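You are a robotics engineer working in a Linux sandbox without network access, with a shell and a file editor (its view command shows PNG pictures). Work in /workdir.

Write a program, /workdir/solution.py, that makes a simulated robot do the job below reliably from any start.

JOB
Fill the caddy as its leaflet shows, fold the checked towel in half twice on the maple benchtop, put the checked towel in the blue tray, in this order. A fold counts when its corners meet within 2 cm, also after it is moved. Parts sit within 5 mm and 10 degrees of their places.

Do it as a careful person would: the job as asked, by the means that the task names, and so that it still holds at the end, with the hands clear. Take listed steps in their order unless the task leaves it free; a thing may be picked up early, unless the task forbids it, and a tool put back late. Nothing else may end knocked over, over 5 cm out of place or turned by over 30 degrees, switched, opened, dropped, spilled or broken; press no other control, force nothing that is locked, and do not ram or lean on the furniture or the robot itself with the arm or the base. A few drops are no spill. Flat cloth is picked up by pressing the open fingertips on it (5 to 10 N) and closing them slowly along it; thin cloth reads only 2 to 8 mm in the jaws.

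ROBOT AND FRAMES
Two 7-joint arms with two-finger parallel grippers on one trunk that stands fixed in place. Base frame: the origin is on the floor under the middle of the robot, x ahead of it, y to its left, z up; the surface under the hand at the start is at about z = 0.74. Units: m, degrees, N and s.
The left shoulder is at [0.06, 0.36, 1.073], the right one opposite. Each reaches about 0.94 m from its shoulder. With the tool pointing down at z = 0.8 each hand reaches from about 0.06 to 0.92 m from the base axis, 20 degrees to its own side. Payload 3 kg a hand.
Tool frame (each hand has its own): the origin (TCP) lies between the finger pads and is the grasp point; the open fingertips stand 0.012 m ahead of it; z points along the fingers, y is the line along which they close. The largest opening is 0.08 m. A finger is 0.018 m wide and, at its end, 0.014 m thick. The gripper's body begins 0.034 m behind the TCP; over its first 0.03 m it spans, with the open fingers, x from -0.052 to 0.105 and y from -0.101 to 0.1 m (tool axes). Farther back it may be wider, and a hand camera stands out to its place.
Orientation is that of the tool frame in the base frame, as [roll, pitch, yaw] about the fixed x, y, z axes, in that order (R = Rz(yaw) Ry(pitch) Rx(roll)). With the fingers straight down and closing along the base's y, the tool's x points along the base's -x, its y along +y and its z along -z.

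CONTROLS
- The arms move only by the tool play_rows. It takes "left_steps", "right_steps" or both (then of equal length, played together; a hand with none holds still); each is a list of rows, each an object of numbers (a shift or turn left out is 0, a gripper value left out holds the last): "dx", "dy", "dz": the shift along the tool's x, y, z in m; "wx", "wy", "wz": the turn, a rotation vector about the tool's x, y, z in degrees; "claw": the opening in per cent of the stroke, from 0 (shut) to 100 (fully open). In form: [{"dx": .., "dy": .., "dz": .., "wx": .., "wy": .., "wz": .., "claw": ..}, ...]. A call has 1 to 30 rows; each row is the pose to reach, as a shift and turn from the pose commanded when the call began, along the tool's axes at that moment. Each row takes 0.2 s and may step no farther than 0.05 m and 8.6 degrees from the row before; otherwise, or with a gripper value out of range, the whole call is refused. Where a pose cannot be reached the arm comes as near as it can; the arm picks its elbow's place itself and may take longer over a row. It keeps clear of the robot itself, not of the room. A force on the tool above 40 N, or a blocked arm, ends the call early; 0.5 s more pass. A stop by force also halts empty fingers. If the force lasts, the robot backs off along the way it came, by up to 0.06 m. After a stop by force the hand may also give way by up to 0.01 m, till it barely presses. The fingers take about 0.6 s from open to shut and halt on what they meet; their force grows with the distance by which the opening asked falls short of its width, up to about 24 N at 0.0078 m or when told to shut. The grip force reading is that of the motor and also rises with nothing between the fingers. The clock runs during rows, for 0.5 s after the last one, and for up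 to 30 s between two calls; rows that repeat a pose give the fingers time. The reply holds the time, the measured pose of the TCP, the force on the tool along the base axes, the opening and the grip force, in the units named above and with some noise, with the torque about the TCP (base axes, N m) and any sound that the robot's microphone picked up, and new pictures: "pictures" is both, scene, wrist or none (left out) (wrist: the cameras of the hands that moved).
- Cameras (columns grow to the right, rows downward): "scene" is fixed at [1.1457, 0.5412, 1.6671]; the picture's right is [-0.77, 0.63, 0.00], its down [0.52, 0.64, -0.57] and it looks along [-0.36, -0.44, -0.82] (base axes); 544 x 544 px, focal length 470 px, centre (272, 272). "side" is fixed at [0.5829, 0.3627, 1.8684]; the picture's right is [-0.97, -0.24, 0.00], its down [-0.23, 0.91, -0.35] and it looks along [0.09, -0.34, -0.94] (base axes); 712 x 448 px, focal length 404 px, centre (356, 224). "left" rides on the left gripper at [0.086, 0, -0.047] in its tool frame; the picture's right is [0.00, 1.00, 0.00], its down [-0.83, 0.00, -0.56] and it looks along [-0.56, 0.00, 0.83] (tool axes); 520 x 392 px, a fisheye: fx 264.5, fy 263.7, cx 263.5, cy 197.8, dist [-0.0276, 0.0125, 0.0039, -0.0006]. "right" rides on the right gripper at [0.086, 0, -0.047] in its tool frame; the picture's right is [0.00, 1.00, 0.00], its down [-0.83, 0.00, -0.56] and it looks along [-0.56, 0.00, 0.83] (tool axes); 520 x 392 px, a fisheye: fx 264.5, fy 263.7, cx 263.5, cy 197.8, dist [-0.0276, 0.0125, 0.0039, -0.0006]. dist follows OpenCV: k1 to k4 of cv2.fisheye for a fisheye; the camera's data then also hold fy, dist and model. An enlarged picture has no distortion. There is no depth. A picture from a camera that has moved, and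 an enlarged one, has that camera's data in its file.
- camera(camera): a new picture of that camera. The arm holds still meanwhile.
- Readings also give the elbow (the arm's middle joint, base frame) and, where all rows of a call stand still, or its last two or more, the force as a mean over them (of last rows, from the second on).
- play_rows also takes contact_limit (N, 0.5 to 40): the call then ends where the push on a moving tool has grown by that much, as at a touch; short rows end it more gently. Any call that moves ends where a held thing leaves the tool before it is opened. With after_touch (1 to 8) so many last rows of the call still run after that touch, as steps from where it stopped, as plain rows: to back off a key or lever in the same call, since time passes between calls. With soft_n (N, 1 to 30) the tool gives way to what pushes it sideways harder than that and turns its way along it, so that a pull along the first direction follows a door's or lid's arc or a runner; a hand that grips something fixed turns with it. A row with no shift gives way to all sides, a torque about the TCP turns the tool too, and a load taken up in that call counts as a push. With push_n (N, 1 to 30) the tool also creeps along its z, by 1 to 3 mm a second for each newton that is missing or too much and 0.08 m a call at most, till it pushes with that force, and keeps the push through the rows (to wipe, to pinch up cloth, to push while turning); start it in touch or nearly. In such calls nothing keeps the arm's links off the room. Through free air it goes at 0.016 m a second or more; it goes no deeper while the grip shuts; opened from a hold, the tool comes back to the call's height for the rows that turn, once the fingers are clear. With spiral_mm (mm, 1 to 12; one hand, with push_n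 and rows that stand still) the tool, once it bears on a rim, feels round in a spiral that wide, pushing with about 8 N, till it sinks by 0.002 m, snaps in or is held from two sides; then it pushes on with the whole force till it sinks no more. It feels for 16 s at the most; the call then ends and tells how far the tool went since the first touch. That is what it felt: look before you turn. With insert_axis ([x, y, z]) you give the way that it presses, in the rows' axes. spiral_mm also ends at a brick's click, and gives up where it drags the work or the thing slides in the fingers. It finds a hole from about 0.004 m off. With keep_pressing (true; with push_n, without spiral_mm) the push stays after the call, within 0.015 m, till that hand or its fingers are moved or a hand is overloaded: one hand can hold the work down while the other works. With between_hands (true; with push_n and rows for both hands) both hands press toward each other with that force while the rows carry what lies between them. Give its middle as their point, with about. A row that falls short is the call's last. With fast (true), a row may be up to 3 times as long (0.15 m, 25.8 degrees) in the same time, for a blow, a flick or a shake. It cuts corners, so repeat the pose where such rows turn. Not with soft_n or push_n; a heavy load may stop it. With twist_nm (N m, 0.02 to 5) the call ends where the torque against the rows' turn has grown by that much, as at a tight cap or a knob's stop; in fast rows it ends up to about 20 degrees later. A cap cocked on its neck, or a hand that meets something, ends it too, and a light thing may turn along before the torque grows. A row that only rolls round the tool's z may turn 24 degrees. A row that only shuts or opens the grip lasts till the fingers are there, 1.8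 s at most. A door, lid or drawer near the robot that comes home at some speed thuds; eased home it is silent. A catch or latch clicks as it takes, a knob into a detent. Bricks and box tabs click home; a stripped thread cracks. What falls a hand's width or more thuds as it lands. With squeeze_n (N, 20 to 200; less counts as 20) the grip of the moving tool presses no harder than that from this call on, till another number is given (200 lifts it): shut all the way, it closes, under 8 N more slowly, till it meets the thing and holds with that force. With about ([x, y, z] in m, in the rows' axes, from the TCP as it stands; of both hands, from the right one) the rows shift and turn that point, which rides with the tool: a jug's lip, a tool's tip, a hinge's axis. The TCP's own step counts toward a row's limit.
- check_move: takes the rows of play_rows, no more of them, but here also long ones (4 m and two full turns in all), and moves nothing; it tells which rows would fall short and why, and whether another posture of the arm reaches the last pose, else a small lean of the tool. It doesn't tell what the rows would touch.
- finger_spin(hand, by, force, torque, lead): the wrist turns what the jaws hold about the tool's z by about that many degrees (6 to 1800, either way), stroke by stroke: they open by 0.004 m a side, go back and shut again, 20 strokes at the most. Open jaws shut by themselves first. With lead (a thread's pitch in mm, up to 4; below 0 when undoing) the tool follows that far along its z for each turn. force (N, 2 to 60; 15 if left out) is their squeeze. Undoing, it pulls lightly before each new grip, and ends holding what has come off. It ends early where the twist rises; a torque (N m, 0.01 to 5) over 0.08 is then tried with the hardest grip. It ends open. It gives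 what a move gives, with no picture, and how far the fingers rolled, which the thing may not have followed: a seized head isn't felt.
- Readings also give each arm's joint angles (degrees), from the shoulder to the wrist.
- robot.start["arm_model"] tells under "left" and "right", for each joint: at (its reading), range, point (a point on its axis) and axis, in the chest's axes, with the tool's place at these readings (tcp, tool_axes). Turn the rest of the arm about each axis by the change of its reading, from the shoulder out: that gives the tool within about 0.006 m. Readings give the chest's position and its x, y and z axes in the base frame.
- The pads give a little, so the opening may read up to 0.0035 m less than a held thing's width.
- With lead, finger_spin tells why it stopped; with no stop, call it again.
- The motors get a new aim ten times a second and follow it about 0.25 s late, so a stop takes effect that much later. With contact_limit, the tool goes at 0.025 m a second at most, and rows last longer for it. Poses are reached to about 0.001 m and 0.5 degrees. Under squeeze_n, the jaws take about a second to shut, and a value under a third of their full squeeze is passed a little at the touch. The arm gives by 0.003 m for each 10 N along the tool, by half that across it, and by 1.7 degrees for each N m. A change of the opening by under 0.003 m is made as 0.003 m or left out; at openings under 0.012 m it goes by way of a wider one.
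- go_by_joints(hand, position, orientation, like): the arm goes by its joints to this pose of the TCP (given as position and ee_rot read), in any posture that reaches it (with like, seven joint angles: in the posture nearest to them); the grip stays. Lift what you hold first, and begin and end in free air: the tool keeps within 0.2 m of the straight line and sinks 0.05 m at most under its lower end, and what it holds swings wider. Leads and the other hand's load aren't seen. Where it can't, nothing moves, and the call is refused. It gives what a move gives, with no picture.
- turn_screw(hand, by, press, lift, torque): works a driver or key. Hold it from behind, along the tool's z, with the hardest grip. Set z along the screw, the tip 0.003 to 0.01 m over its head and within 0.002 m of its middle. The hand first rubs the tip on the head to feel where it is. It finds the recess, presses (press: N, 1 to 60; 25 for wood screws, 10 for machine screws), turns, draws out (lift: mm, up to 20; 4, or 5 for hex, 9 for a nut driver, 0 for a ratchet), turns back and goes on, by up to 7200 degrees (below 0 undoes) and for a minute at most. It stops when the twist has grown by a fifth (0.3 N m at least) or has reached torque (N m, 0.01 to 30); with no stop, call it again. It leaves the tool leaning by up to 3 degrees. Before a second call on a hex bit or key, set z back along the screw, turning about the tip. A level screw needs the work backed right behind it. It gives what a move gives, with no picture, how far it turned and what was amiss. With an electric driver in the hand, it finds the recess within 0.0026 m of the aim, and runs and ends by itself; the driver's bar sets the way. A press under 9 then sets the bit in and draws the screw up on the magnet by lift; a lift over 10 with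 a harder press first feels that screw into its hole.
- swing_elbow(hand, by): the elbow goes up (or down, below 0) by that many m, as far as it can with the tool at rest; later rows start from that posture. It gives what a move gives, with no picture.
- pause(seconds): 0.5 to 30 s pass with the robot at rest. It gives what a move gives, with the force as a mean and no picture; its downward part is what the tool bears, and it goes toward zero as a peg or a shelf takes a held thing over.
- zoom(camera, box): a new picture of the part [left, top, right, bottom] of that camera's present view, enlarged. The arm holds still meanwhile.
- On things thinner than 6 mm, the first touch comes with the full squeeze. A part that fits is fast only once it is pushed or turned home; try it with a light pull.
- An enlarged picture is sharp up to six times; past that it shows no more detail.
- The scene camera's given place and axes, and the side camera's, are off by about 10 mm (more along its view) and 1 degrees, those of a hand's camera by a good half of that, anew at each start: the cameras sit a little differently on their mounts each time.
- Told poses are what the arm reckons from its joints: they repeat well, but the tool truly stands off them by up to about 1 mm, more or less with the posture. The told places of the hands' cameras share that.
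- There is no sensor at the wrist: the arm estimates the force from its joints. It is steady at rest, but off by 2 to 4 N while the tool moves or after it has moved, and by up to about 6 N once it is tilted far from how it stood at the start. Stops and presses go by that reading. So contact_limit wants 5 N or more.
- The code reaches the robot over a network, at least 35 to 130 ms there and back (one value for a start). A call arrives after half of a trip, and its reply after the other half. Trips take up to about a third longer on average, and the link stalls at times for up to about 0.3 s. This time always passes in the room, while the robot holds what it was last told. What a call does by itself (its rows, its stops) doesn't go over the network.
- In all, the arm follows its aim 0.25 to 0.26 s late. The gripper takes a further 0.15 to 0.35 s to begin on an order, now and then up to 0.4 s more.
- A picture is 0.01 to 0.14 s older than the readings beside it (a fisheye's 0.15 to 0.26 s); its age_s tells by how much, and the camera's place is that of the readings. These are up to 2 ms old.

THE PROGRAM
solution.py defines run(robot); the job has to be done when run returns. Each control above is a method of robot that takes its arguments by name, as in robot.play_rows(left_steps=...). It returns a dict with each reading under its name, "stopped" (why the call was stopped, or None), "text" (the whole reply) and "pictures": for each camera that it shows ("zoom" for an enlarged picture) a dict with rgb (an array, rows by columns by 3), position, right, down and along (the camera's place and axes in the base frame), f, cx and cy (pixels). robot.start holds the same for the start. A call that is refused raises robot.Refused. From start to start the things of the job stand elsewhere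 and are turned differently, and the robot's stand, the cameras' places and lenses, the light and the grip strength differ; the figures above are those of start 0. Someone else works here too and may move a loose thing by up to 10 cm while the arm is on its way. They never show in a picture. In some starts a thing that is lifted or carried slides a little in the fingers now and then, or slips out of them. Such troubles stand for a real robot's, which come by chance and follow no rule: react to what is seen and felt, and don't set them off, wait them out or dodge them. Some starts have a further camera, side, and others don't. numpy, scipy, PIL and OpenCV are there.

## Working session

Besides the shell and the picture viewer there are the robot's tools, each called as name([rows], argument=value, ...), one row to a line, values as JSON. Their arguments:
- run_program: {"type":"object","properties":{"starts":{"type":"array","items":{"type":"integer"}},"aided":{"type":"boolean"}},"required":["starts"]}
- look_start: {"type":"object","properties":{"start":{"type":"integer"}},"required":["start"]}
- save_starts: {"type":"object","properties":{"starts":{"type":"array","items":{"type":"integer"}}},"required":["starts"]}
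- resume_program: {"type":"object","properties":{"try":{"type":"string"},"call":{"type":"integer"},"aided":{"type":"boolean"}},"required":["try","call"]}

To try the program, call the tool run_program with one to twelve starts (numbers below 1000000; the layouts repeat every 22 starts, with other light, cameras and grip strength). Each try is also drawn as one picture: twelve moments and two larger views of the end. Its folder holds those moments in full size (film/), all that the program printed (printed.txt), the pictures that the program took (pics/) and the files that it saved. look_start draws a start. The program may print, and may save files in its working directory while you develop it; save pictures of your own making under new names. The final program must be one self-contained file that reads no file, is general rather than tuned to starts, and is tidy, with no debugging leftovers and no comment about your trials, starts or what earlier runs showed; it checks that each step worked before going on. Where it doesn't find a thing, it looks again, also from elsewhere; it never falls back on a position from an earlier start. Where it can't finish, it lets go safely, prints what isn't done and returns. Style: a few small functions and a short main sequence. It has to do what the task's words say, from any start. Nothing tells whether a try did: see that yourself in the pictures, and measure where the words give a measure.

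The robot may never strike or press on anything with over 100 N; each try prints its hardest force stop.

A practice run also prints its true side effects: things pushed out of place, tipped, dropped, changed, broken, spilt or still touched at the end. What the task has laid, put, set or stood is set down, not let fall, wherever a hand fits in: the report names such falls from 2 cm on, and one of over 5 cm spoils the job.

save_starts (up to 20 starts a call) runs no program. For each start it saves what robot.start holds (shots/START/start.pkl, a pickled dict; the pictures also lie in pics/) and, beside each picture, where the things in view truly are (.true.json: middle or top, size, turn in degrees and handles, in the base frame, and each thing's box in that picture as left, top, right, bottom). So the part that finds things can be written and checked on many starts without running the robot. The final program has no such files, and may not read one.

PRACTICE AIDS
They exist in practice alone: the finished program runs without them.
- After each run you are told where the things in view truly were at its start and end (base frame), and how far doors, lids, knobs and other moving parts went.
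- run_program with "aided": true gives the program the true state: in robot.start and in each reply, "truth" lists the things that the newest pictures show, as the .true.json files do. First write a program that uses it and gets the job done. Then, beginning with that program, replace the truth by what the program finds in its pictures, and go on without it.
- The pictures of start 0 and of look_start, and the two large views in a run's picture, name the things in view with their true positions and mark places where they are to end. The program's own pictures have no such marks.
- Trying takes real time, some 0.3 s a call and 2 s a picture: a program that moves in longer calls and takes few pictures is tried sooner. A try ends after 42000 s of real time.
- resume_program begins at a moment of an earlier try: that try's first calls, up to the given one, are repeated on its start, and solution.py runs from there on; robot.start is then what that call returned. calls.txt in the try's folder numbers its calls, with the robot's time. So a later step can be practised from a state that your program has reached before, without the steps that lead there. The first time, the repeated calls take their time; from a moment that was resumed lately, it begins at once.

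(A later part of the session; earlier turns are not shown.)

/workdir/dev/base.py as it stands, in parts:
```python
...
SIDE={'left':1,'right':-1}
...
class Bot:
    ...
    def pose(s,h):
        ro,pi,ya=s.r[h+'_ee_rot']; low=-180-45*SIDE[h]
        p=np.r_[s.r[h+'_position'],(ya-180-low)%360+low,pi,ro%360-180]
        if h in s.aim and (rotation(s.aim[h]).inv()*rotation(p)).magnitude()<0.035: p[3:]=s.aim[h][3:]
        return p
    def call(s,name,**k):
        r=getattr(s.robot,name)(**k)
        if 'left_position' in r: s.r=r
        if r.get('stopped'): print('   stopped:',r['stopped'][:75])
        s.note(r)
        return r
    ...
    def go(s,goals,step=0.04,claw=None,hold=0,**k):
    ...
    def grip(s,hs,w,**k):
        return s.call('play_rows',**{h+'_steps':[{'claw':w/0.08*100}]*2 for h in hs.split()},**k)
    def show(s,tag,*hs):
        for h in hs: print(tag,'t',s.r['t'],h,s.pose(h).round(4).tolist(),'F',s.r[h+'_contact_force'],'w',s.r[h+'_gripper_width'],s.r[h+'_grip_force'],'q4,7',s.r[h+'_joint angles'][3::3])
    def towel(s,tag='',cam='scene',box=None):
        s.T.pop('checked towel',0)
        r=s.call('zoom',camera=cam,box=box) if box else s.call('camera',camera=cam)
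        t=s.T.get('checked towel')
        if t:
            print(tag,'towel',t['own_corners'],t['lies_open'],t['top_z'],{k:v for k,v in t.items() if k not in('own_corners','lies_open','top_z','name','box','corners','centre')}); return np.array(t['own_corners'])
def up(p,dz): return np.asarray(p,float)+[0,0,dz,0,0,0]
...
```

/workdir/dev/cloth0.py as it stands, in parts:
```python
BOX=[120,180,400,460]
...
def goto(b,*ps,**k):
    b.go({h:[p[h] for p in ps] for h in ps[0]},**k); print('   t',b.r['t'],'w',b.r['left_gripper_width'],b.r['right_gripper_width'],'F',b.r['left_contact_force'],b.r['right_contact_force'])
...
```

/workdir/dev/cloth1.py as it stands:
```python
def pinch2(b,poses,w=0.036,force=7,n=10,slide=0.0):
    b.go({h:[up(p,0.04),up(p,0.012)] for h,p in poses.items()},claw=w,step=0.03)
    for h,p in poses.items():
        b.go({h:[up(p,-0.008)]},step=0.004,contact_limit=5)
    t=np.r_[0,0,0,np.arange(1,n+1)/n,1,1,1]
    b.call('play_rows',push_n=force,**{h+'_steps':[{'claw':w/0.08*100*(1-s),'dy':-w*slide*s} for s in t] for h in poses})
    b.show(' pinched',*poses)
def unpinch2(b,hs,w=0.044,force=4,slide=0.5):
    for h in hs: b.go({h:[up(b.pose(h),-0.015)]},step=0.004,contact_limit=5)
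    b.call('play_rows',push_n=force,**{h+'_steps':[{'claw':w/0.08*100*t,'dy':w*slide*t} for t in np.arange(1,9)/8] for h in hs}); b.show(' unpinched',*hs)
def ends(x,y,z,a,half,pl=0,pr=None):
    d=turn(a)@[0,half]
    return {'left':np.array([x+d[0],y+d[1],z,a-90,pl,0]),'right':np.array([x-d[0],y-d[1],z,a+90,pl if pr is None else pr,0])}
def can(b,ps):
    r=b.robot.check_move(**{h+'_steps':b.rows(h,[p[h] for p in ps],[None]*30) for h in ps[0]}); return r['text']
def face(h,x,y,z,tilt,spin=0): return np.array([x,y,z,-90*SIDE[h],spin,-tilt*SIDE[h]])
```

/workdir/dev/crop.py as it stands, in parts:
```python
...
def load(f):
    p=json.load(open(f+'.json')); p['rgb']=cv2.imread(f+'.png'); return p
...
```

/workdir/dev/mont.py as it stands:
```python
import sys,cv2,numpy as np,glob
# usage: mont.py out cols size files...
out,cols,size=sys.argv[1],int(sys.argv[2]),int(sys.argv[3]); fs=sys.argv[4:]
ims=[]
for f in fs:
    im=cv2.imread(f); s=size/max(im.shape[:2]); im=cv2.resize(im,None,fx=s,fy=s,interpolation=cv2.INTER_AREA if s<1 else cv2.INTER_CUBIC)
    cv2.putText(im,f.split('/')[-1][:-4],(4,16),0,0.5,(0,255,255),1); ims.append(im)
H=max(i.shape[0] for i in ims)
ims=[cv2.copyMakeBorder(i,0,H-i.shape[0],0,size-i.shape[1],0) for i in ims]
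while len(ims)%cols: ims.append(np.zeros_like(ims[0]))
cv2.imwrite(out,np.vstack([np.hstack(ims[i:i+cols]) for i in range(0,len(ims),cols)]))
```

```bash
cd /workdir; python - <<'E'
import json,numpy as np
def turn(a):
    c,s=np.cos(np.radians(a)),np.sin(np.radians(a)); return np.array([[c,-s],[s,c]])
for s in range(22):
    T={}
    for cam in('scene','left','right'): T.update({t['name']:t for t in json.load(open(f'shots/{s}/pics/000_{cam}.true.json'))['things']})
    o=[]
    for n in('blue tray','seasoning caddy'):
        t=T.get(n)
        if not t: continue
        c=np.array([[1,1],[1,-1],[-1,-1],[-1,1]])*np.array(t['size'][:2])/2@turn(t['yaw']).T+t['centre'][:2]
        c=c[np.argsort(c[:,1]*(1 if 'tray' in n else -1))[:2]]; o.append((t['centre'][:2],t['yaw'],c.round(3).tolist()))
    print(s,*o)
E
python dev/mont.py view/m.png 4 440 $(ls runs/028_start0/pics/*.png | tail -n 8)
```

```text
0 ([0.786, 0.396], -85.0, [[0.659, 0.267], [0.933, 0.291]]) ([0.854, -0.351], -96.0, [[0.8, -0.215], [0.935, -0.229]])
1 ([0.838, -0.261], -85.0, [[0.894, -0.126], [0.759, -0.137]])
2 ([0.846, -0.319], -87.0, [[0.907, -0.186], [0.771, -0.193]])
3 ([0.817, 0.377], -87.0, [[0.686, 0.252], [0.96, 0.267]]) ([0.837, -0.319], -80.0, [[0.881, -0.179], [0.747, -0.203]])
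4 ([0.745, 0.35], -94.0, [[0.874, 0.223], [0.6, 0.242]]) ([0.836, -0.271], -96.0, [[0.782, -0.135], [0.917, -0.149]])
5 ([0.749, 0.403], -82.0, [[0.629, 0.268], [0.902, 0.306]]) ([0.848, -0.282], -81.0, [[0.895, -0.143], [0.761, -0.164]])
6 ([0.865, 0.4], -75.0, [[0.763, 0.251], [1.028, 0.322]]) ([0.842, -0.296], -103.0, [[0.805, -0.154], [0.938, -0.185]])
7 ([0.837, -0.329], -87.0, [[0.898, -0.196], [0.762, -0.203]])
8 ([0.836, -0.345], -82.0, [[0.885, -0.207], [0.751, -0.226]])
9 ([0.839, -0.311], -91.0, [[0.773, -0.18], [0.909, -0.182]])
10 ([0.713, 0.406], -87.0, [[0.582, 0.281], [0.856, 0.296]]) ([0.854, -0.351], -99.0, [[0.807, -0.212], [0.941, -0.233]])
11 ([0.792, 0.397], -76.0, [[0.687, 0.25], [0.954, 0.316]]) ([0.851, -0.29], -82.0, [[0.9, -0.152], [0.766, -0.171]])
12 ([0.806, 0.405], -85.0, [[0.679, 0.276], [0.953, 0.3]]) ([0.841, -0.286], -84.0, [[0.895, -0.15], [0.76, -0.164]])
13 ([0.725, 0.405], -101.0, [[0.838, 0.263], [0.568, 0.316]]) ([0.856, -0.33], -80.0, [[0.9, -0.19], [0.766, -0.214]])
14 ([0.738, 0.392], -99.0, [[0.855, 0.254], [0.584, 0.297]]) ([0.848, -0.338], -78.0, [[0.887, -0.197], [0.754, -0.225]])
15 ([0.839, 0.357], -95.0, [[0.966, 0.228], [0.692, 0.252]]) ([0.836, -0.264], -86.0, [[0.895, -0.13], [0.759, -0.139]])
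16 ([0.857, -0.326], -75.0, [[0.889, -0.183], [0.758, -0.218]])
17 ([0.849, -0.325], -85.0, [[0.905, -0.19], [0.77, -0.201]])
18 ([0.827, -0.276], -92.0, [[0.764, -0.144], [0.899, -0.148]])
19 ([0.731, 0.391], -117.0, [[0.8, 0.224], [0.555, 0.349]]) ([0.85, -0.266], -93.0, [[0.789, -0.133], [0.925, -0.14]])
20 ([0.846, -0.279], -103.0, [[0.809, -0.137], [0.942, -0.168]])
21 ([0.832, 0.353], -80.0, [[0.717, 0.213], [0.988, 0.261]]) ([0.855, -0.286], -109.0, [[0.833, -0.141], [0.962, -0.185]])
```

View /workdir/view/m.png

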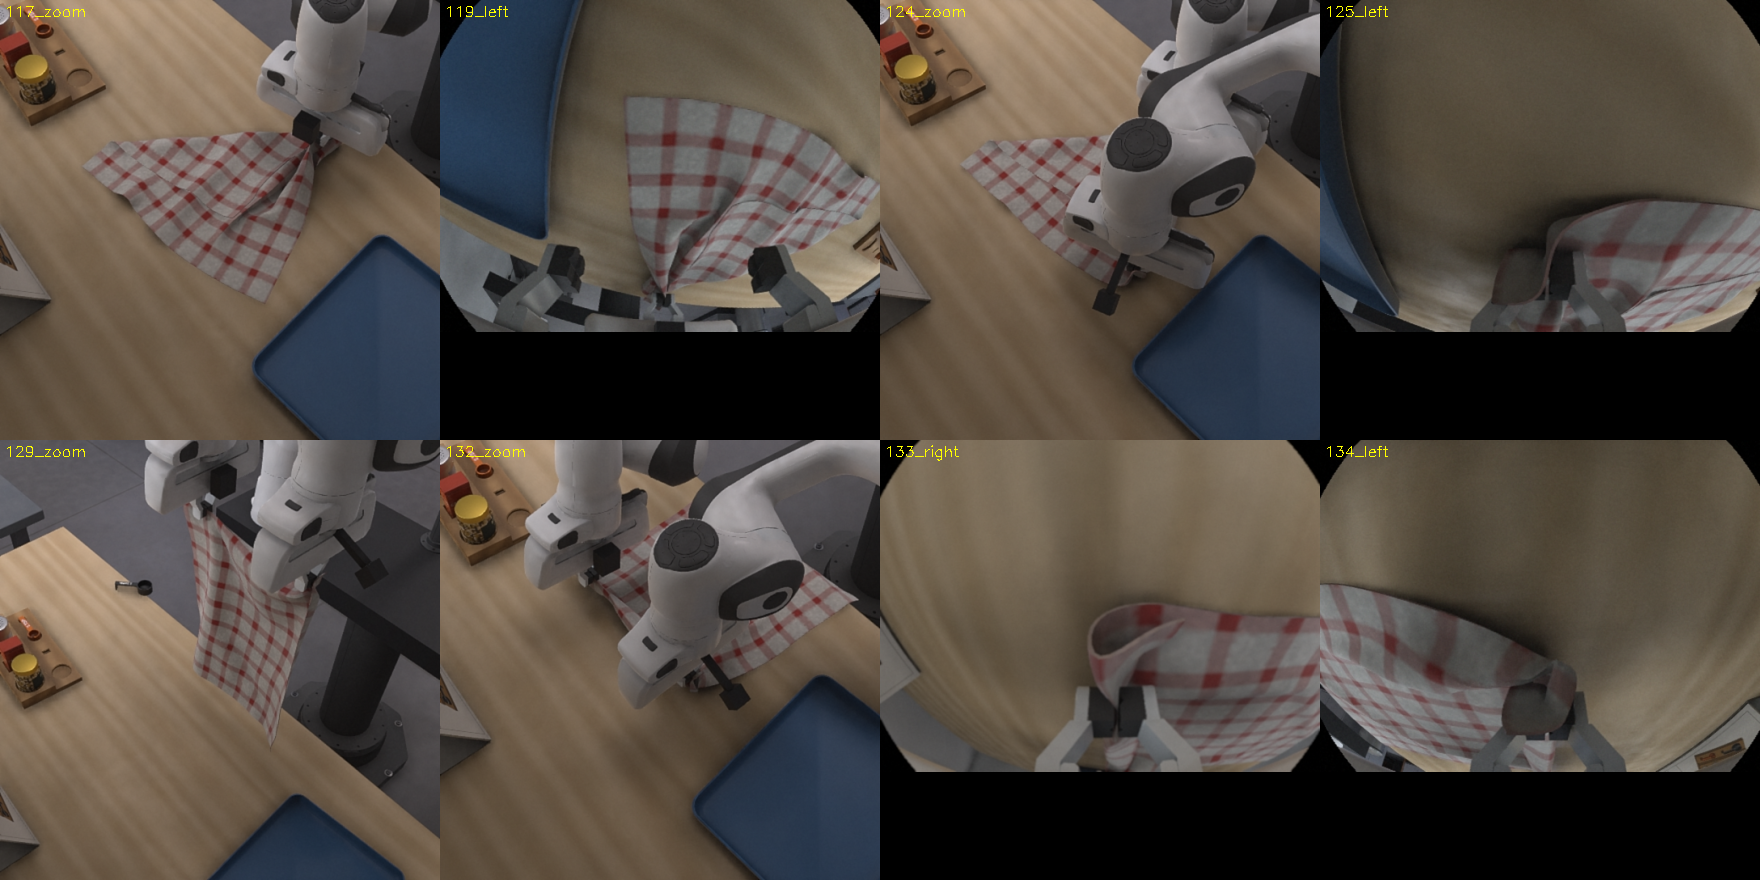

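```bash
cd /workdir; cat > dev/e24.py <<'E'
def cams(b): b.call('camera',camera='right'); b.call('camera',camera='left')
def run(robot):
    b=Bot(robot); t0=time.time(); S=0.016; GX=0.516
    goto(b,{h:b.pose(h)+[0.018,0,-0.012,0,0,0] for h in SIDE},step=0.008)
    b.grip('left right',0.04); cams(b)
    goto(b,{h:up(b.pose(h),0.06) for h in SIDE},step=0.012)
    c=b.towel('0','scene',BOX)
    Y={'left':c[2,1]-S,'right':c[1,1]+S}; depth={'left':GX-c[2,0],'right':GX-c[1,0]}; half=(Y['left']-Y['right'])/2
    P=lambda x,z,t:{h:face(h,x,Y[h],z,t) for h in SIDE}
    goto(b,P(0.65,0.9,0),P(0.48,0.85,50),claw=0.045); c=b.towel('0','scene',BOX); cams(b)
    goto(b,P(0.46,0.76,75),P(0.49,0.745,80))
    goto(b,P(GX,0.743,80),step=0.01)
    b.grip('left right',0); b.show('grip',*SIDE)
    b.towel('1','scene',BOX); cams(b)
    goto(b,P(0.53,0.80,60),P(0.55,0.95,20),P(0.48,1.13,0),step=0.03)
    b.towel('hang','scene',[120,40,480,400])
    goto(b,P(0.48,0.93,0),P(0.62,0.90,0),P(0.78,0.86,5),P(0.835,0.84,15),step=0.02)
    c=b.towel('3','scene',BOX)
    goto(b,P(0.77,0.885,5),P(0.69,0.915,0),step=0.02)
    c=b.towel('peak','scene',BOX); cams(b)
    print(time.time()-t0,b.r['t'])
E
cat dev/base.py dev/cloth0.py dev/cloth1.py dev/e24.py > solution.py; tail -1 runs/028_start0/calls.txt
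```

```text
110 163.4 s camera
```

resume_program(try="028_start0", call=110, aided=true)

```text
start 0: the program ran to its end; ended at 192 s after 24 calls; force stops 0; side effects: side towel is still touched; picture: runs/029_start0/film.png
truly, at the start (base frame, m): seasoning caddy middle [0.854, -0.351, 0.753], turned -96.0 degrees; wholegrain mustard pot middle [0.711, -0.284, 0.778], turned -96.0 degrees; cayenne tin middle [0.701, -0.11, 0.779], turned -48.0 degrees; cornstarch shaker middle [0.715, -0.362, 0.783], turned -67.0 degrees; small salt shaker middle [0.79, -0.112, 0.774], turned -52.0 degrees; tablespoon scoop middle [0.592, -0.322, 0.75], turned -74.0 degrees; teaspoon scoop middle [0.576, -0.168, 0.748], turned -74.0 degrees; checked towel middle [0.767, 0.066, 0.745], its own corners [[0.588, 0.21, 0.744], [0.809, 0.107, 0.763], [0.916, -0.11, 0.741], [0.9, 0.207, 0.741]], 65% lying open; maple benchtop top [0.93, 0.0, 0.74], turned -90.0 degrees; linen tray top [0.786, 0.396, 0.744], turned -85.0 degrees; blue tray middle [0.786, 0.396, 0.75], turned -85.0 degrees
truly, at the end (base frame, m): seasoning caddy middle [0.854, -0.351, 0.753], turned -96.0 degrees; wholegrain mustard pot middle [0.891, -0.264, 0.784], turned -88.0 degrees; cayenne tin middle [0.887, -0.328, 0.785], turned -95.0 degrees; cornstarch shaker middle [0.882, -0.389, 0.789], turned -65.0 degrees; small salt shaker middle [0.875, -0.454, 0.78], turned -45.0 degrees; tablespoon scoop middle [0.542, -0.371, 0.75], turned -48.0 degrees; teaspoon scoop middle [0.81, -0.409, 0.754], turned -95.0 degrees; checked towel middle [0.645, 0.054, 0.78], its own corners [[0.513, -0.111, 0.712], [0.69, -0.104, 0.909], [0.69, 0.211, 0.913], [0.507, 0.205, 0.718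]], 54% lying open; maple benchtop top [0.93, 0.0, 0.74], turned -90.0 degrees; linen tray top [0.786, 0.396, 0.744], turned -85.0 degrees; blue tray middle [0.786, 0.396, 0.75], turned -85.0 degrees
   t 164.7 w 0.0017 0.0023 F [0.6, -0.3, -0.5] [-0.7, 0.8, -0.4]
   t 168.2 w 0.0399 0.0403 F [1.2, -0.7, -2.1] [-0.4, -1.1, -1.1]
0 towel [[0.835, -0.107, 0.759], [0.52, -0.105, 0.74], [0.517, 0.212, 0.741], [0.816, 0.171, 0.784]] 0.88 0.784 {}
   t 172.1 w 0.0449 0.0452 F [2.3, 0.8, -3.9] [0.4, -0.5, 0.2]
0 towel [[0.835, -0.107, 0.759], [0.52, -0.105, 0.74], [0.517, 0.212, 0.741], [0.816, 0.171, 0.784]] 0.88 0.784 {}
   t 173.9 w 0.0449 0.0452 F [1.2, 0.3, -2.5] [1.6, 1.0, 4.3]
   t 175.1 w 0.0449 0.0452 F [-0.1, 0.2, -2.1] [0.9, 0.0, 3.1]
grip t 177.1 left [0.5166, 0.1959, 0.7434, -90.0, 0.0, -80.0] F [0.8, 0.7, -0.2] w 0.002 23.8 q4,7 [144.3, 90.9]
grip t 177.1 right [0.5168, -0.0891, 0.7438, 90.0, 0.0, 80.0] F [0.5, -0.5, 5.3] w 0.002 23.8 q4,7 [132.0, 96.4]
1 towel [[0.835, -0.107, 0.759], [0.521, -0.105, 0.743], [0.517, 0.212, 0.743], [0.816, 0.171, 0.784]] 0.88 0.784 {}
   t 181.9 w 0.002 0.002 F [0.2, 0.0, -1.8] [-1.7, 1.3, -0.1]
hang towel [[0.495, -0.107, 0.745], [0.48, -0.105, 1.124], [0.479, 0.212, 1.127], [0.459, 0.197, 0.749]] 0.07 1.128 {}
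   t 188.7 w 0.002 0.002 F [0.3, -1.0, -1.6] [-0.8, 1.0, 0.5]
3 towel [[0.511, -0.111, 0.713], [0.835, -0.104, 0.833], [0.835, 0.213, 0.838], [0.506, 0.205, 0.719]] 0.89 0.839 {}
   t 191.5 w 0.002 0.002 F [0.7, -0.2, -0.5] [-1.1, 0.0, -1.4]
peak towel [[0.513, -0.111, 0.712], [0.69, -0.104, 0.909], [0.689, 0.211, 0.913], [0.507, 0.205, 0.718]] 0.54 0.914 {}
76.14184069633484 191.5
```

```bash
cd /workdir; python dev/mont.py view/m.png 4 440 $(ls runs/029_start0/pics/*.png | tail -n 14 | grep -v xxx| awk 'NR!=4 && NR!=7')
```

```text
(no output)
```

View /workdir/view/m.png

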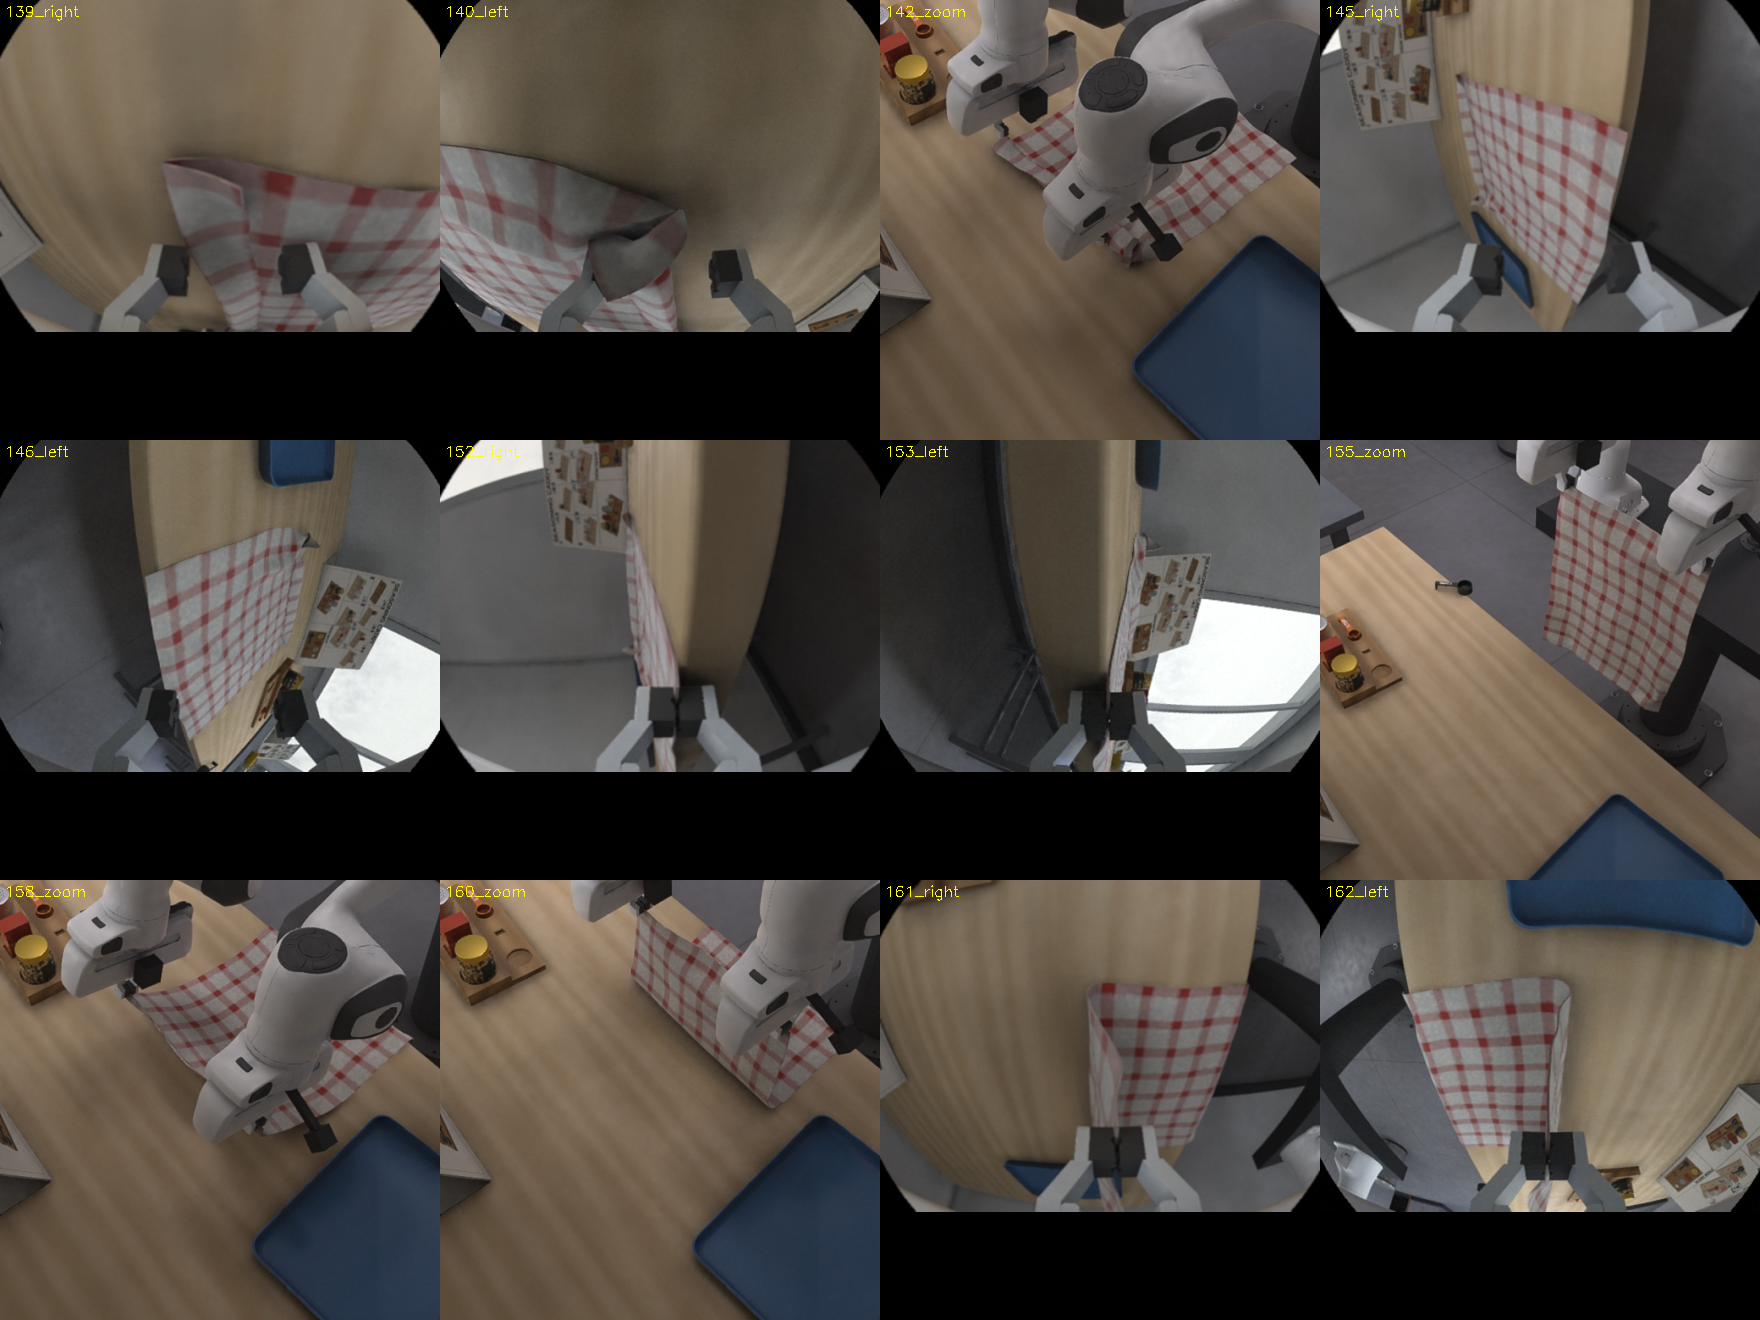

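```bash
cd /workdir
cat >> dev/cloth1.py <<'E'
def cams(b): b.call('camera',camera='right'); b.call('camera',camera='left')
E
cat > dev/e25.py <<'E'
def fold2(b,c):
    h='right'; y0=max(c[0,1],c[1,1])+0.014; GX=0.516
    goto(b,{'left':[0.55,0.3,0.95,-90,0,0],'right':face(h,0.48,y0,0.748,90)},claw=0.04)
    goto(b,{h:face(h,GX,y0,0.745,90)},step=0.01)
    b.grip(h,0); b.show('grip',h); c=b.towel('1','scene',BOX)
    w=0.040; L=np.array([0.682,c[:2,1].mean()+0.030-w/2,0.757,-180,0,0])
    goto(b,{'left':[0.62,0.1,0.95,-135,0,0]},{'left':up(L,0.10)}); b.call('camera',camera='left')
    b.go({'left':[up(L,0.004)]},claw=w,step=0.02); b.call('camera',camera='left')
    t=np.r_[0,0,0,0,0,np.arange(1,11)/10,1,1,1,1]
    b.call('play_rows',push_n=6,left_steps=[{'claw':w/0.08*100*(1-s),'dy':-w*0.25*s} for s in t]); b.show('pinched','left')
    c=b.towel('1','scene',BOX); b.call('camera',camera='left')
    yl=b.pose('left')[1]; y1=c[2:,1].mean()-(y0-c[:2,1].mean())-0.012; x1=GX+c[2:,0].mean()-c[:2,0].mean()
    m=(y0+y1)/2; r=(y1-y0)/2
    def arc(a):
        s,co=np.sin(np.radians(a)),np.cos(np.radians(a))
        return {'right':face(h,GX+(x1-GX)*a/180,m-r*co,0.75+0.02*a/180+0.85*r*s,90,-a),'left':np.array([0.682,m+0.005-(m+0.005-yl)*co,0.76+0.02*a/180+0.85*(m-yl)*s,-180,0,max(a-90,0)/90*25])}
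    for a0 in (0,90):
        goto(b,*[arc(a) for a in np.arange(a0+7.5,a0+91,7.5)])
        b.towel('2','scene',BOX); b.call('camera',camera='left')
    b.call('camera',camera='right')
    b.grip('left',0.02); goto(b,{'left':b.pose('left')+[0,0.03,0.02,0,0,0]},{'left':[0.62,0.25,0.92,-180,0,0]},step=0.015)
    b.towel('3','scene',BOX); cams(b)
    b.grip(h,0.012); b.towel('4','scene',BOX)
    goto(b,{h:b.pose(h)+[-0.035,0,0.0,0,0,0]},step=0.008)
    b.towel('6','scene',BOX); cams(b)
def run(robot):
    b=Bot(robot); t0=time.time(); S=0.016; K={'left':3,'right':0}
    Y={h:b.pose(h)[1] for h in SIDE}
    P=lambda x,z,t:{h:face(h,x,Y[h],z,t) for h in SIDE}
    goto(b,P(0.78,0.88,5),P(0.856,0.84,18),step=0.02)
    c=b.towel('3','scene',BOX)
    Y={h:Y[h]-0.003 for h in SIDE}
    goto(b,P(0.785,0.89,5),P(0.69,0.92,0),step=0.02)
    c=b.towel('peak','scene',BOX); cams(b)
    goto(b,P(0.625,0.865,25),P(0.565,0.81,50),step=0.015)
    c=b.towel('4','scene',BOX)
    over={h:np.hypot(0.53-c[K[h],0],0.742-c[K[h],2]) for h in SIDE}
    G={h:face(h,0.53-over[h]+0.004-0.002*SIDE[h],Y[h],0.768,65) for h in SIDE}; print(G)
    goto(b,G,step=0.01)
    b.towel('5','scene',BOX); cams(b)
    b.grip('left right',0.012)
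    goto(b,{h:b.pose(h)+[-0.035,0,0.01,0,0,0] for h in SIDE},step=0.008)
    c=b.towel('6','scene',BOX); cams(b)
    fold2(b,c)
    print(time.time()-t0,b.r['t'])
E
cat dev/base.py dev/cloth0.py dev/cloth1.py dev/e25.py > solution.py; tail -1 runs/029_start0/calls.txt
```

```text
134 191.7 s camera
```

resume_program(try="029_start0", call=134, aided=true)

```text
start 0: the program ran to its end; ended at 235 s after 46 calls; force stops 0; side effects: none; picture: runs/030_start0/film.png
truly, at the start (base frame, m): seasoning caddy middle [0.854, -0.351, 0.753], turned -96.0 degrees; wholegrain mustard pot middle [0.711, -0.284, 0.778], turned -96.0 degrees; cayenne tin middle [0.701, -0.11, 0.779], turned -48.0 degrees; cornstarch shaker middle [0.715, -0.362, 0.783], turned -67.0 degrees; small salt shaker middle [0.79, -0.112, 0.774], turned -52.0 degrees; tablespoon scoop middle [0.592, -0.322, 0.75], turned -74.0 degrees; teaspoon scoop middle [0.576, -0.168, 0.748], turned -74.0 degrees; checked towel middle [0.767, 0.066, 0.745], its own corners [[0.588, 0.21, 0.744], [0.809, 0.107, 0.763], [0.916, -0.11, 0.741], [0.9, 0.207, 0.741]], 65% lying open; maple benchtop top [0.93, 0.0, 0.74], turned -90.0 degrees; linen tray top [0.786, 0.396, 0.744], turned -85.0 degrees; blue tray middle [0.786, 0.396, 0.75], turned -85.0 degrees
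truly, at the end (base frame, m): seasoning caddy middle [0.854, -0.351, 0.753], turned -96.0 degrees; wholegrain mustard pot middle [0.891, -0.264, 0.784], turned -88.0 degrees; cayenne tin middle [0.887, -0.328, 0.785], turned -95.0 degrees; cornstarch shaker middle [0.882, -0.389, 0.789], turned -65.0 degrees; small salt shaker middle [0.875, -0.454, 0.78], turned -45.0 degrees; tablespoon scoop middle [0.542, -0.371, 0.75], turned -48.0 degrees; teaspoon scoop middle [0.81, -0.409, 0.754], turned -95.0 degrees; checked towel middle [0.628, 0.043, 0.742], its own corners [[0.53, -0.119, 0.742], [0.55, -0.122, 0.742], [0.533, 0.195, 0.745], [0.535, 0.197, 0.741]], 52% lying open; maple benchtop top [0.93, 0.0, 0.74], turned -90.0 degrees; linen tray top [0.786, 0.396, 0.744], turned -85.0 degrees; blue tray middle [0.786, 0.396, 0.75], turned -85.0 degrees
[0.529, -0.112, 0.742], [0.546, -0.113, 0.743], [0.529, 0.202, 0.745], [0.531, 0.204, 0.741]] 0.52 0.757 {}
SHORT left [  0.55   0.3    0.95 -90.     0.     0.  ] [  0.5408   0.2737   0.912  -89.9      0.1    -14.5   ] [0.41426546]
SHORT right [ 0.48  -0.098  0.748 90.     0.    90.   ] [ 0.4953 -0.0954  0.7715 89.8     0.1    75.8   ] [0.39231346]
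   t 209.0 w 0.0399 0.0399 F [0.3, 0.8, -1.2] [-0.1, -0.3, 0.6]
SHORT right [ 0.516 -0.098  0.745 90.     0.    90.   ] [ 0.4953 -0.0954  0.7715 89.8     0.1    75.7   ] [0.41483617]
   t 209.8 w 0.0399 0.0399 F [0.3, 0.9, -1.2] [-0.1, -0.2, 0.5]
grip t 211.4 right [0.4953, -0.0954, 0.7715, 89.8, 0.1, 75.7] F [0.0, -0.3, 0.5] w 0.0 18.5 q4,7 [141.1, -9.6]
1 towel [[0.529, -0.112, 0.742], [0.546, -0.113, 0.743], [0.529, 0.202, 0.745], [0.531, 0.204, 0.741]] 0.52 0.757 {}
   t 215.6 w 0.0399 0.0 F [-0.7, -0.3, -1.0] [0.2, 1.0, 2.1]
pinched t 222.5 left [0.6826, -0.0948, 0.755, -180.0, 0.0, 0.0] F [1.4, -3.0, 5.5] w 0.0 18.7 q4,7 [57.9, -131.9]
1 towel [[0.531, -0.12, 0.741], [0.551, -0.122, 0.742], [0.533, 0.195, 0.745], [0.535, 0.197, 0.741]] 0.52 0.756 {}
SHORT right [ 5.12500e-01  3.15000e-02  8.70075e-01  9.00000e+01 -9.00000e+01
  9.00000e+01] [ 0.4953 -0.0954  0.7715 89.8     0.1    75.7   ] [0.42994777]
SHORT left [ 6.82000e-01  3.65000e-02  8.77355e-01 -1.80000e+02  0.00000e+00
  0.00000e+00] [ 6.814e-01 -9.290e-02  7.564e-01 -1.800e+02  0.000e+00  0.000e+00] [0.61320161]
   t 223.5 w 0.0 0.0 F [0.3, -2.3, -1.9] [0.2, 0.6, 1.9]
2 towel [[0.531, -0.119, 0.741], [0.551, -0.122, 0.742], [0.533, 0.195, 0.745], [0.535, 0.197, 0.741]] 0.52 0.756 {}
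   stopped: stopped in row 2 (left hand): the held thing left the tool; the commanded p
   t 224.6 w 0.0 0.0 F [0.2, -0.6, -1.3] [0.3, -0.1, 1.9]
2 towel [[0.53, -0.119, 0.742], [0.55, -0.122, 0.742], [0.533, 0.195, 0.745], [0.535, 0.197, 0.741]] 0.52 0.756 {}
   t 232.2 w 0.0201 0.0 F [0.7, -1.0, -1.2] [0.1, 0.7, 1.7]
3 towel [[0.53, -0.119, 0.742], [0.55, -0.122, 0.742], [0.533, 0.195, 0.745], [0.535, 0.197, 0.741]] 0.52 0.756 {}
4 towel [[0.53, -0.119, 0.742], [0.55, -0.122, 0.742], [0.533, 0.195, 0.745], [0.535, 0.197, 0.741]] 0.52 0.756 {}
SHORT right [ 0.4603 -0.0954  0.7715 89.8     0.1    75.7   ] [ 0.4948 -0.0948  0.7715 89.8     0.1    75.7   ] [0.35041052]
   t 234.5 w 0.0201 0.0119 F [0.8, -1.1, -0.9] [-0.1, -0.3, 1.6]
6 towel [[0.53, -0.119, 0.742], [0.55, -0.122, 0.742], [0.533, 0.195, 0.745], [0.535, 0.197, 0.741]] 0.52 0.756 {}
69.17138886451721 234.5
```

```bash
cd /workdir; head -16 runs/030_start0/printed.txt | cut -c1-220; python dev/mont.py view/m.png 4 440 $(ls runs/030_start0/pics/*.png | sed -n '3,5p;7,12p;14,16p')
```

```text
   t 194.5 w 0.002 0.002 F [2.0, -0.8, -1.7] [-0.9, -0.1, -0.2]
3 towel [[0.529, -0.112, 0.741], [0.857, -0.104, 0.835], [0.856, 0.211, 0.838], [0.531, 0.204, 0.741]] 0.9 0.838 {}
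   t 197.3 w 0.002 0.002 F [-0.3, -0.9, -0.4] [-1.6, 0.3, 0.1]
peak towel [[0.529, -0.112, 0.741], [0.69, -0.108, 0.914], [0.69, 0.208, 0.918], [0.532, 0.204, 0.741]] 0.54 0.919 {}
   t 201.6 w 0.002 0.002 F [2.4, -0.3, -1.7] [1.1, 0.3, 2.3]
4 towel [[0.529, -0.112, 0.741], [0.569, -0.108, 0.807], [0.567, 0.209, 0.809], [0.532, 0.204, 0.741]] 0.52 0.809 {}
{'left': array([  0.52976393,   0.1926    ,   0.768     , -90.        ,
         0.        , -65.        ]), 'right': array([ 0.53458579, -0.0922    ,  0.768     , 90.        ,  0.        ,
       65.        ])}
SHORT left [  0.52976393   0.1926       0.768      -90.           0.
 -65.        ] [  0.5476   0.1924   0.7896 -89.8      0.1    -57.4   ] [0.36083008]
SHORT right [ 0.53458579 -0.0922      0.768      90.          0.         65.        ] [ 0.5529 -0.0922  0.7955 89.8    -0.3    55.5   ] [0.40018168]
   t 202.9 w 0.002 0.002 F [1.7, 0.1, -2.3] [0.0, 1.1, 0.3]
5 towel [[0.529, -0.112, 0.741], [0.557, -0.108, 0.792], [0.549, 0.208, 0.788], [0.532, 0.204, 0.741]] 0.52 0.792 {}
   t 206.1 w 0.0119 0.0119 F [1.6, 0.3, -2.6] [0.8, 0.5, 1.9]
6 towel [[0.529, -0.112, 0.742], [0.546, -0.113, 0.743], [0.529, 0.202, 0.745], [0.531, 0.204, 0.741]] 0.52 0.757 {}
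```

View /workdir/view/m.png

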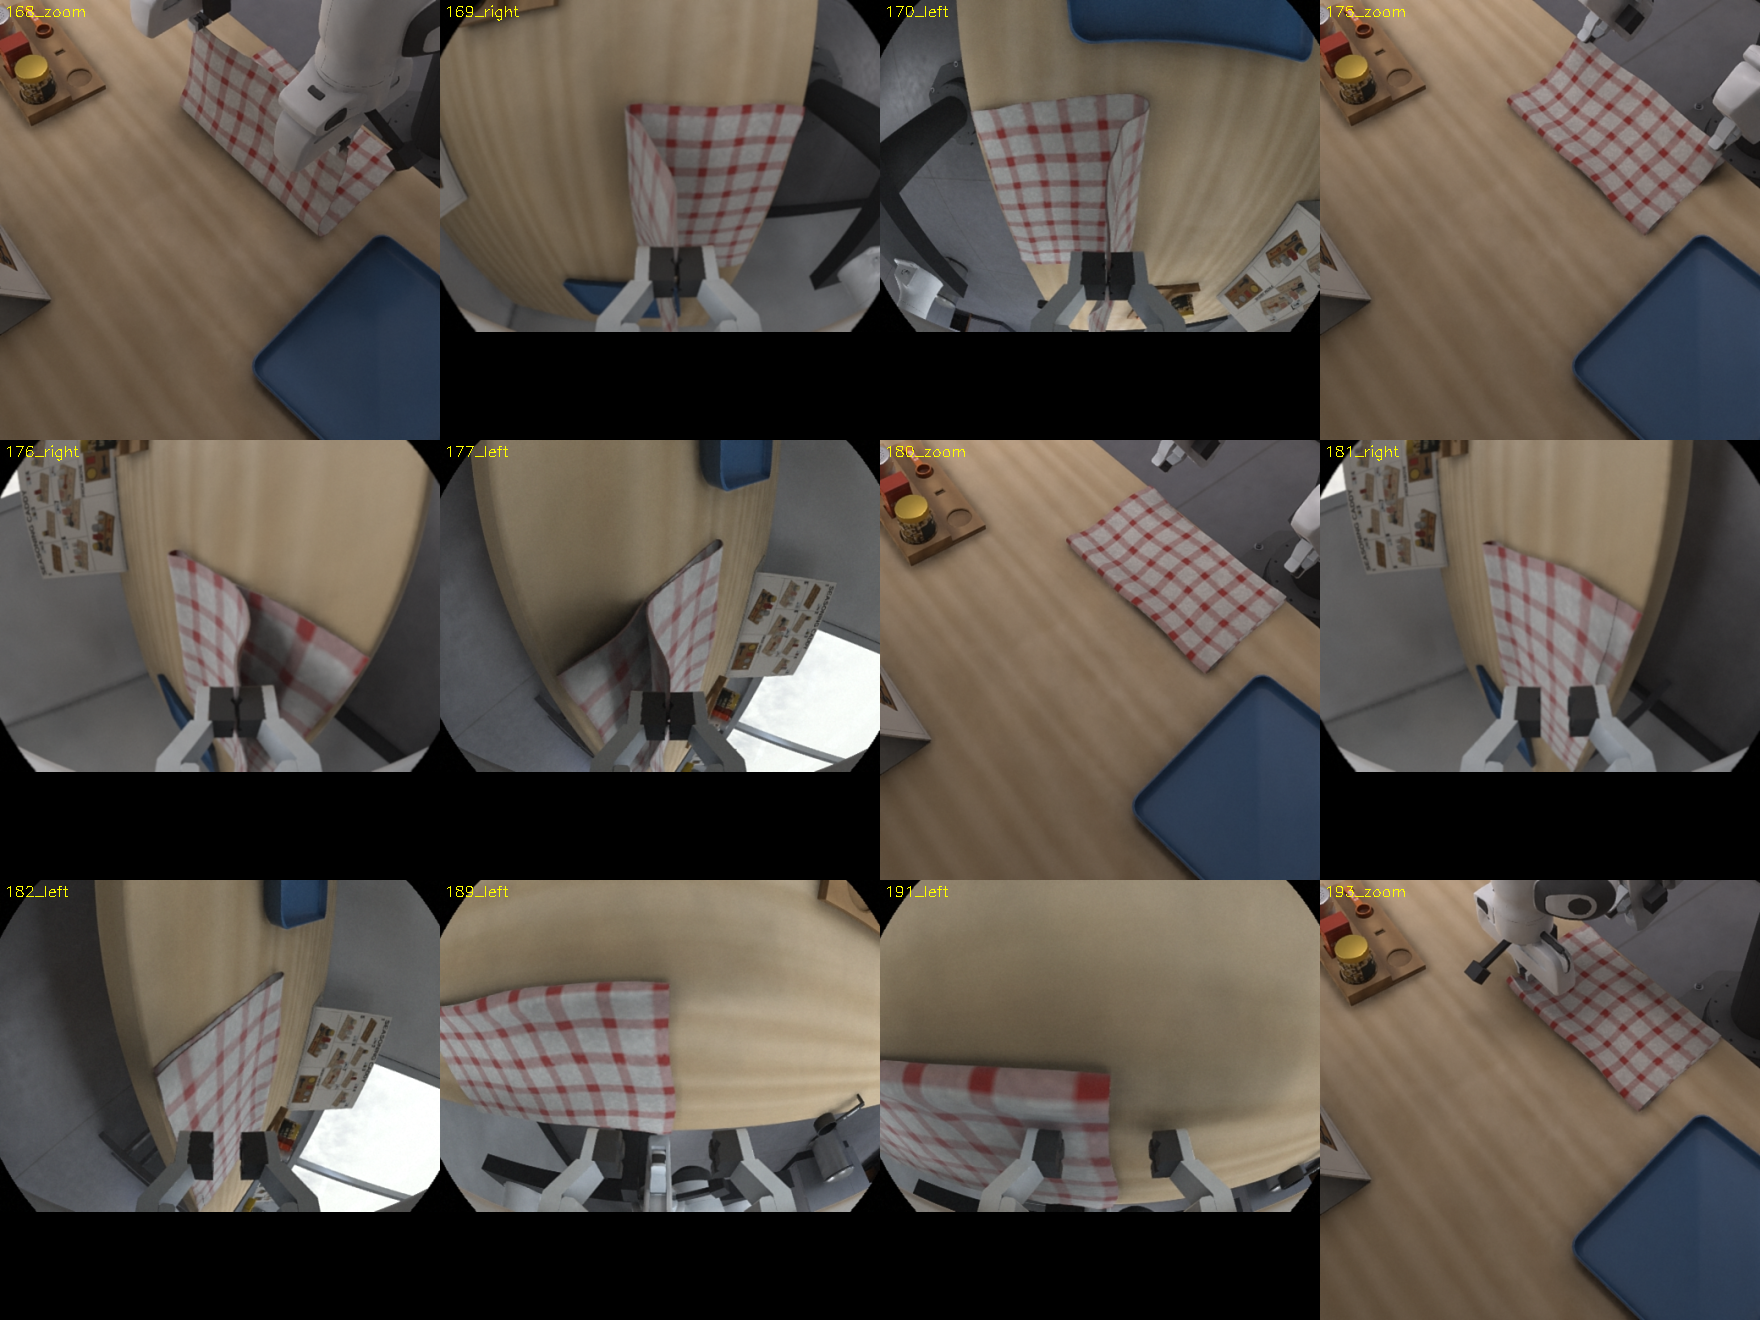

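```bash
cd /workdir; cat dev/kin.py; sed -n '134,146p' runs/030_start0/calls.txt; cat > dev/e26.py <<'E'
def run(robot):
    b=Bot(robot)
    print(robot.start['left_joint angles'],robot.start['right_joint angles'],robot.start['right_elbow'])
    G={'left':face('left',0.53,0.1926,0.768,65),'right':face('right',0.5346,-0.0922,0.768,65)}
    print(can(b,[G]))
    r=b.go({h:[G[h]] for h in G},step=0.01); print(r['text'])
    import pickle
E
cat dev/base.py dev/cloth0.py dev/cloth1.py dev/e26.py > solution.py; python -c "
import pickle
s=pickle.load(open('shots/0/start.pkl','rb'))
for h in ('left','right'):
    m=s['arm_model'][h]; print(h,m if not isinstance(m,dict) else {k:v for k,v in m.items()})
"
```

```text
import numpy as np, pickle
from scipy.spatial.transform import Rotation as Rot
from scipy.optimize import least_squares
S=pickle.load(open('/workdir/shots/0/start.pkl','rb'))
def fk(h,q,links=False):
    m=S['arm_model'][h]; R=np.eye(3); t=np.zeros(3); pts=[]
    for a,p,q0,qi in zip(m['axis'],m['point'],m['at'],q):
        pts.append(R@p+t+S['chest position'])
        Ri=Rot.from_rotvec(np.array(a)/np.linalg.norm(a)*np.radians(qi-q0)).as_matrix()
        t=t+R@(np.array(p)-Ri@p); R=R@Ri
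    out=R@m['tcp']+t+S['chest position'], R@np.array(m['tool_axes']).T
    return out+(pts,) if links else out
def tool(yaw=0,tilt=0):
    return Rot.from_euler('ZY',[yaw,180-tilt],degrees=True).as_matrix()
def ik(h,p,R,q0=None):
    m=S['arm_model'][h]; lo,hi=np.array(m['range']).T
    q0=np.array(m['at'] if q0 is None else q0,float)
    def res(q):
        P,Q=fk(h,q); return np.r_[(P-p)*1000,Rot.from_matrix(Q@R.T).as_rotvec()*300,(q-q0)*0.002]
    s=least_squares(res,q0,bounds=(lo,hi)); return s.x,np.linalg.norm(s.fun[:6])
if __name__=='__main__':
    print(tool(0,30).round(2))
    for tilt in (0,10,15,20,25,30,35,40):
        row=[]
        for z in (0.752,0.82,0.92):
          for y in (-0.36,-0.2,-0.1,0):
            lo,hi=0.6,1.1
            for _ in range(8):
                x=(lo+hi)/2; q,e=ik('right',np.array([x,y,z]),tool(0,tilt))
                if e<1 and q[3]>35: lo=x
                else: hi=x
            row.append(round(lo,3))
        print(tilt,row)
134 191.7 s camera
135 194.5 s play_rows
136 194.6 s zoom
137 197.3 s play_rows
138 197.4 s zoom
139 197.5 s camera
140 197.6 s camera
141 201.6 s play_rows
142 201.7 s zoom
143 202.9 s play_rows
144 202.9 s zoom
145 203.0 s camera
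146 203.1 s camera
left {'at': [15.32, -7.31, 4.76, 131.26, 0.73, 56.04, 19.52], 'range': [[-164.0, 164.0], [-99.0, 99.0], [-164.0, 164.0], [6.0, 174.0], [-164.0, 164.0], [-33.0, 179.0], [-209.0, 119.0]], 'point': [[0.06, 0.36, 0.0], [0.06, 0.36, 0.0], [0.0212, 0.3706, 0.3134], [0.098, 0.3425, 0.3239], [0.4411, 0.219, 0.1777], [0.4411, 0.219, 0.1777], [0.5239, 0.1895, 0.0707]], 'axis': [[0.0, 0.0, -1.0], [0.2642, 0.9645, 0.0], [0.1228, -0.0336, -0.9919], [0.3426, 0.9394, 0.0106], [-0.7811, 0.2786, 0.5588], [0.336, 0.9419, 0.0], [0.0002, -0.0001, 1.0]], 'slides': [False, False, False, False, False, False, False], 'tcp': [0.5239, 0.1895, -0.0293], 'tool_axes': [[-1.0, 0.0019, 0.0002], [0.0019, 1.0, 0.0001], [-0.0002, 0.0001, -1.0]]}
right {'at': [1.8, -1.81, -0.71, 122.94, -0.02, 58.84, 1.18], 'range': [[-164.0, 164.0], [-99.0, 99.0], [-164.0, 164.0], [6.0, 174.0], [-164.0, 164.0], [-33.0, 179.0], [-209.0, 119.0]], 'point': [[0.06, -0.36, 0.0], [0.06, -0.36, 0.0], [0.05, -0.3603, 0.3158], [0.1325, -0.3587, 0.3184], [0.5038, -0.3516, 0.1905], [0.5038, -0.3516, 0.1905], [0.5918, -0.3499, 0.0836]], 'axis': [[0.0, 0.0, 1.0], [-0.0314, 0.9995, 0.0], [-0.0315, -0.001, 0.9995], [-0.019, 0.9998, 0.0004], [0.8558, 0.0165, -0.517], [-0.0192, 0.9998, 0.0001], [0.0006, 0.0001, -1.0]], 'slides': [False, False, False, False, False, False, False], 'tcp': [0.5919, -0.3499, -0.0164], 'tool_axes': [[-1.0, 0.0014, -0.0006], [0.0014, 1.0, 0.0001], [0.0006, 0.0001, -1.0]]}
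```

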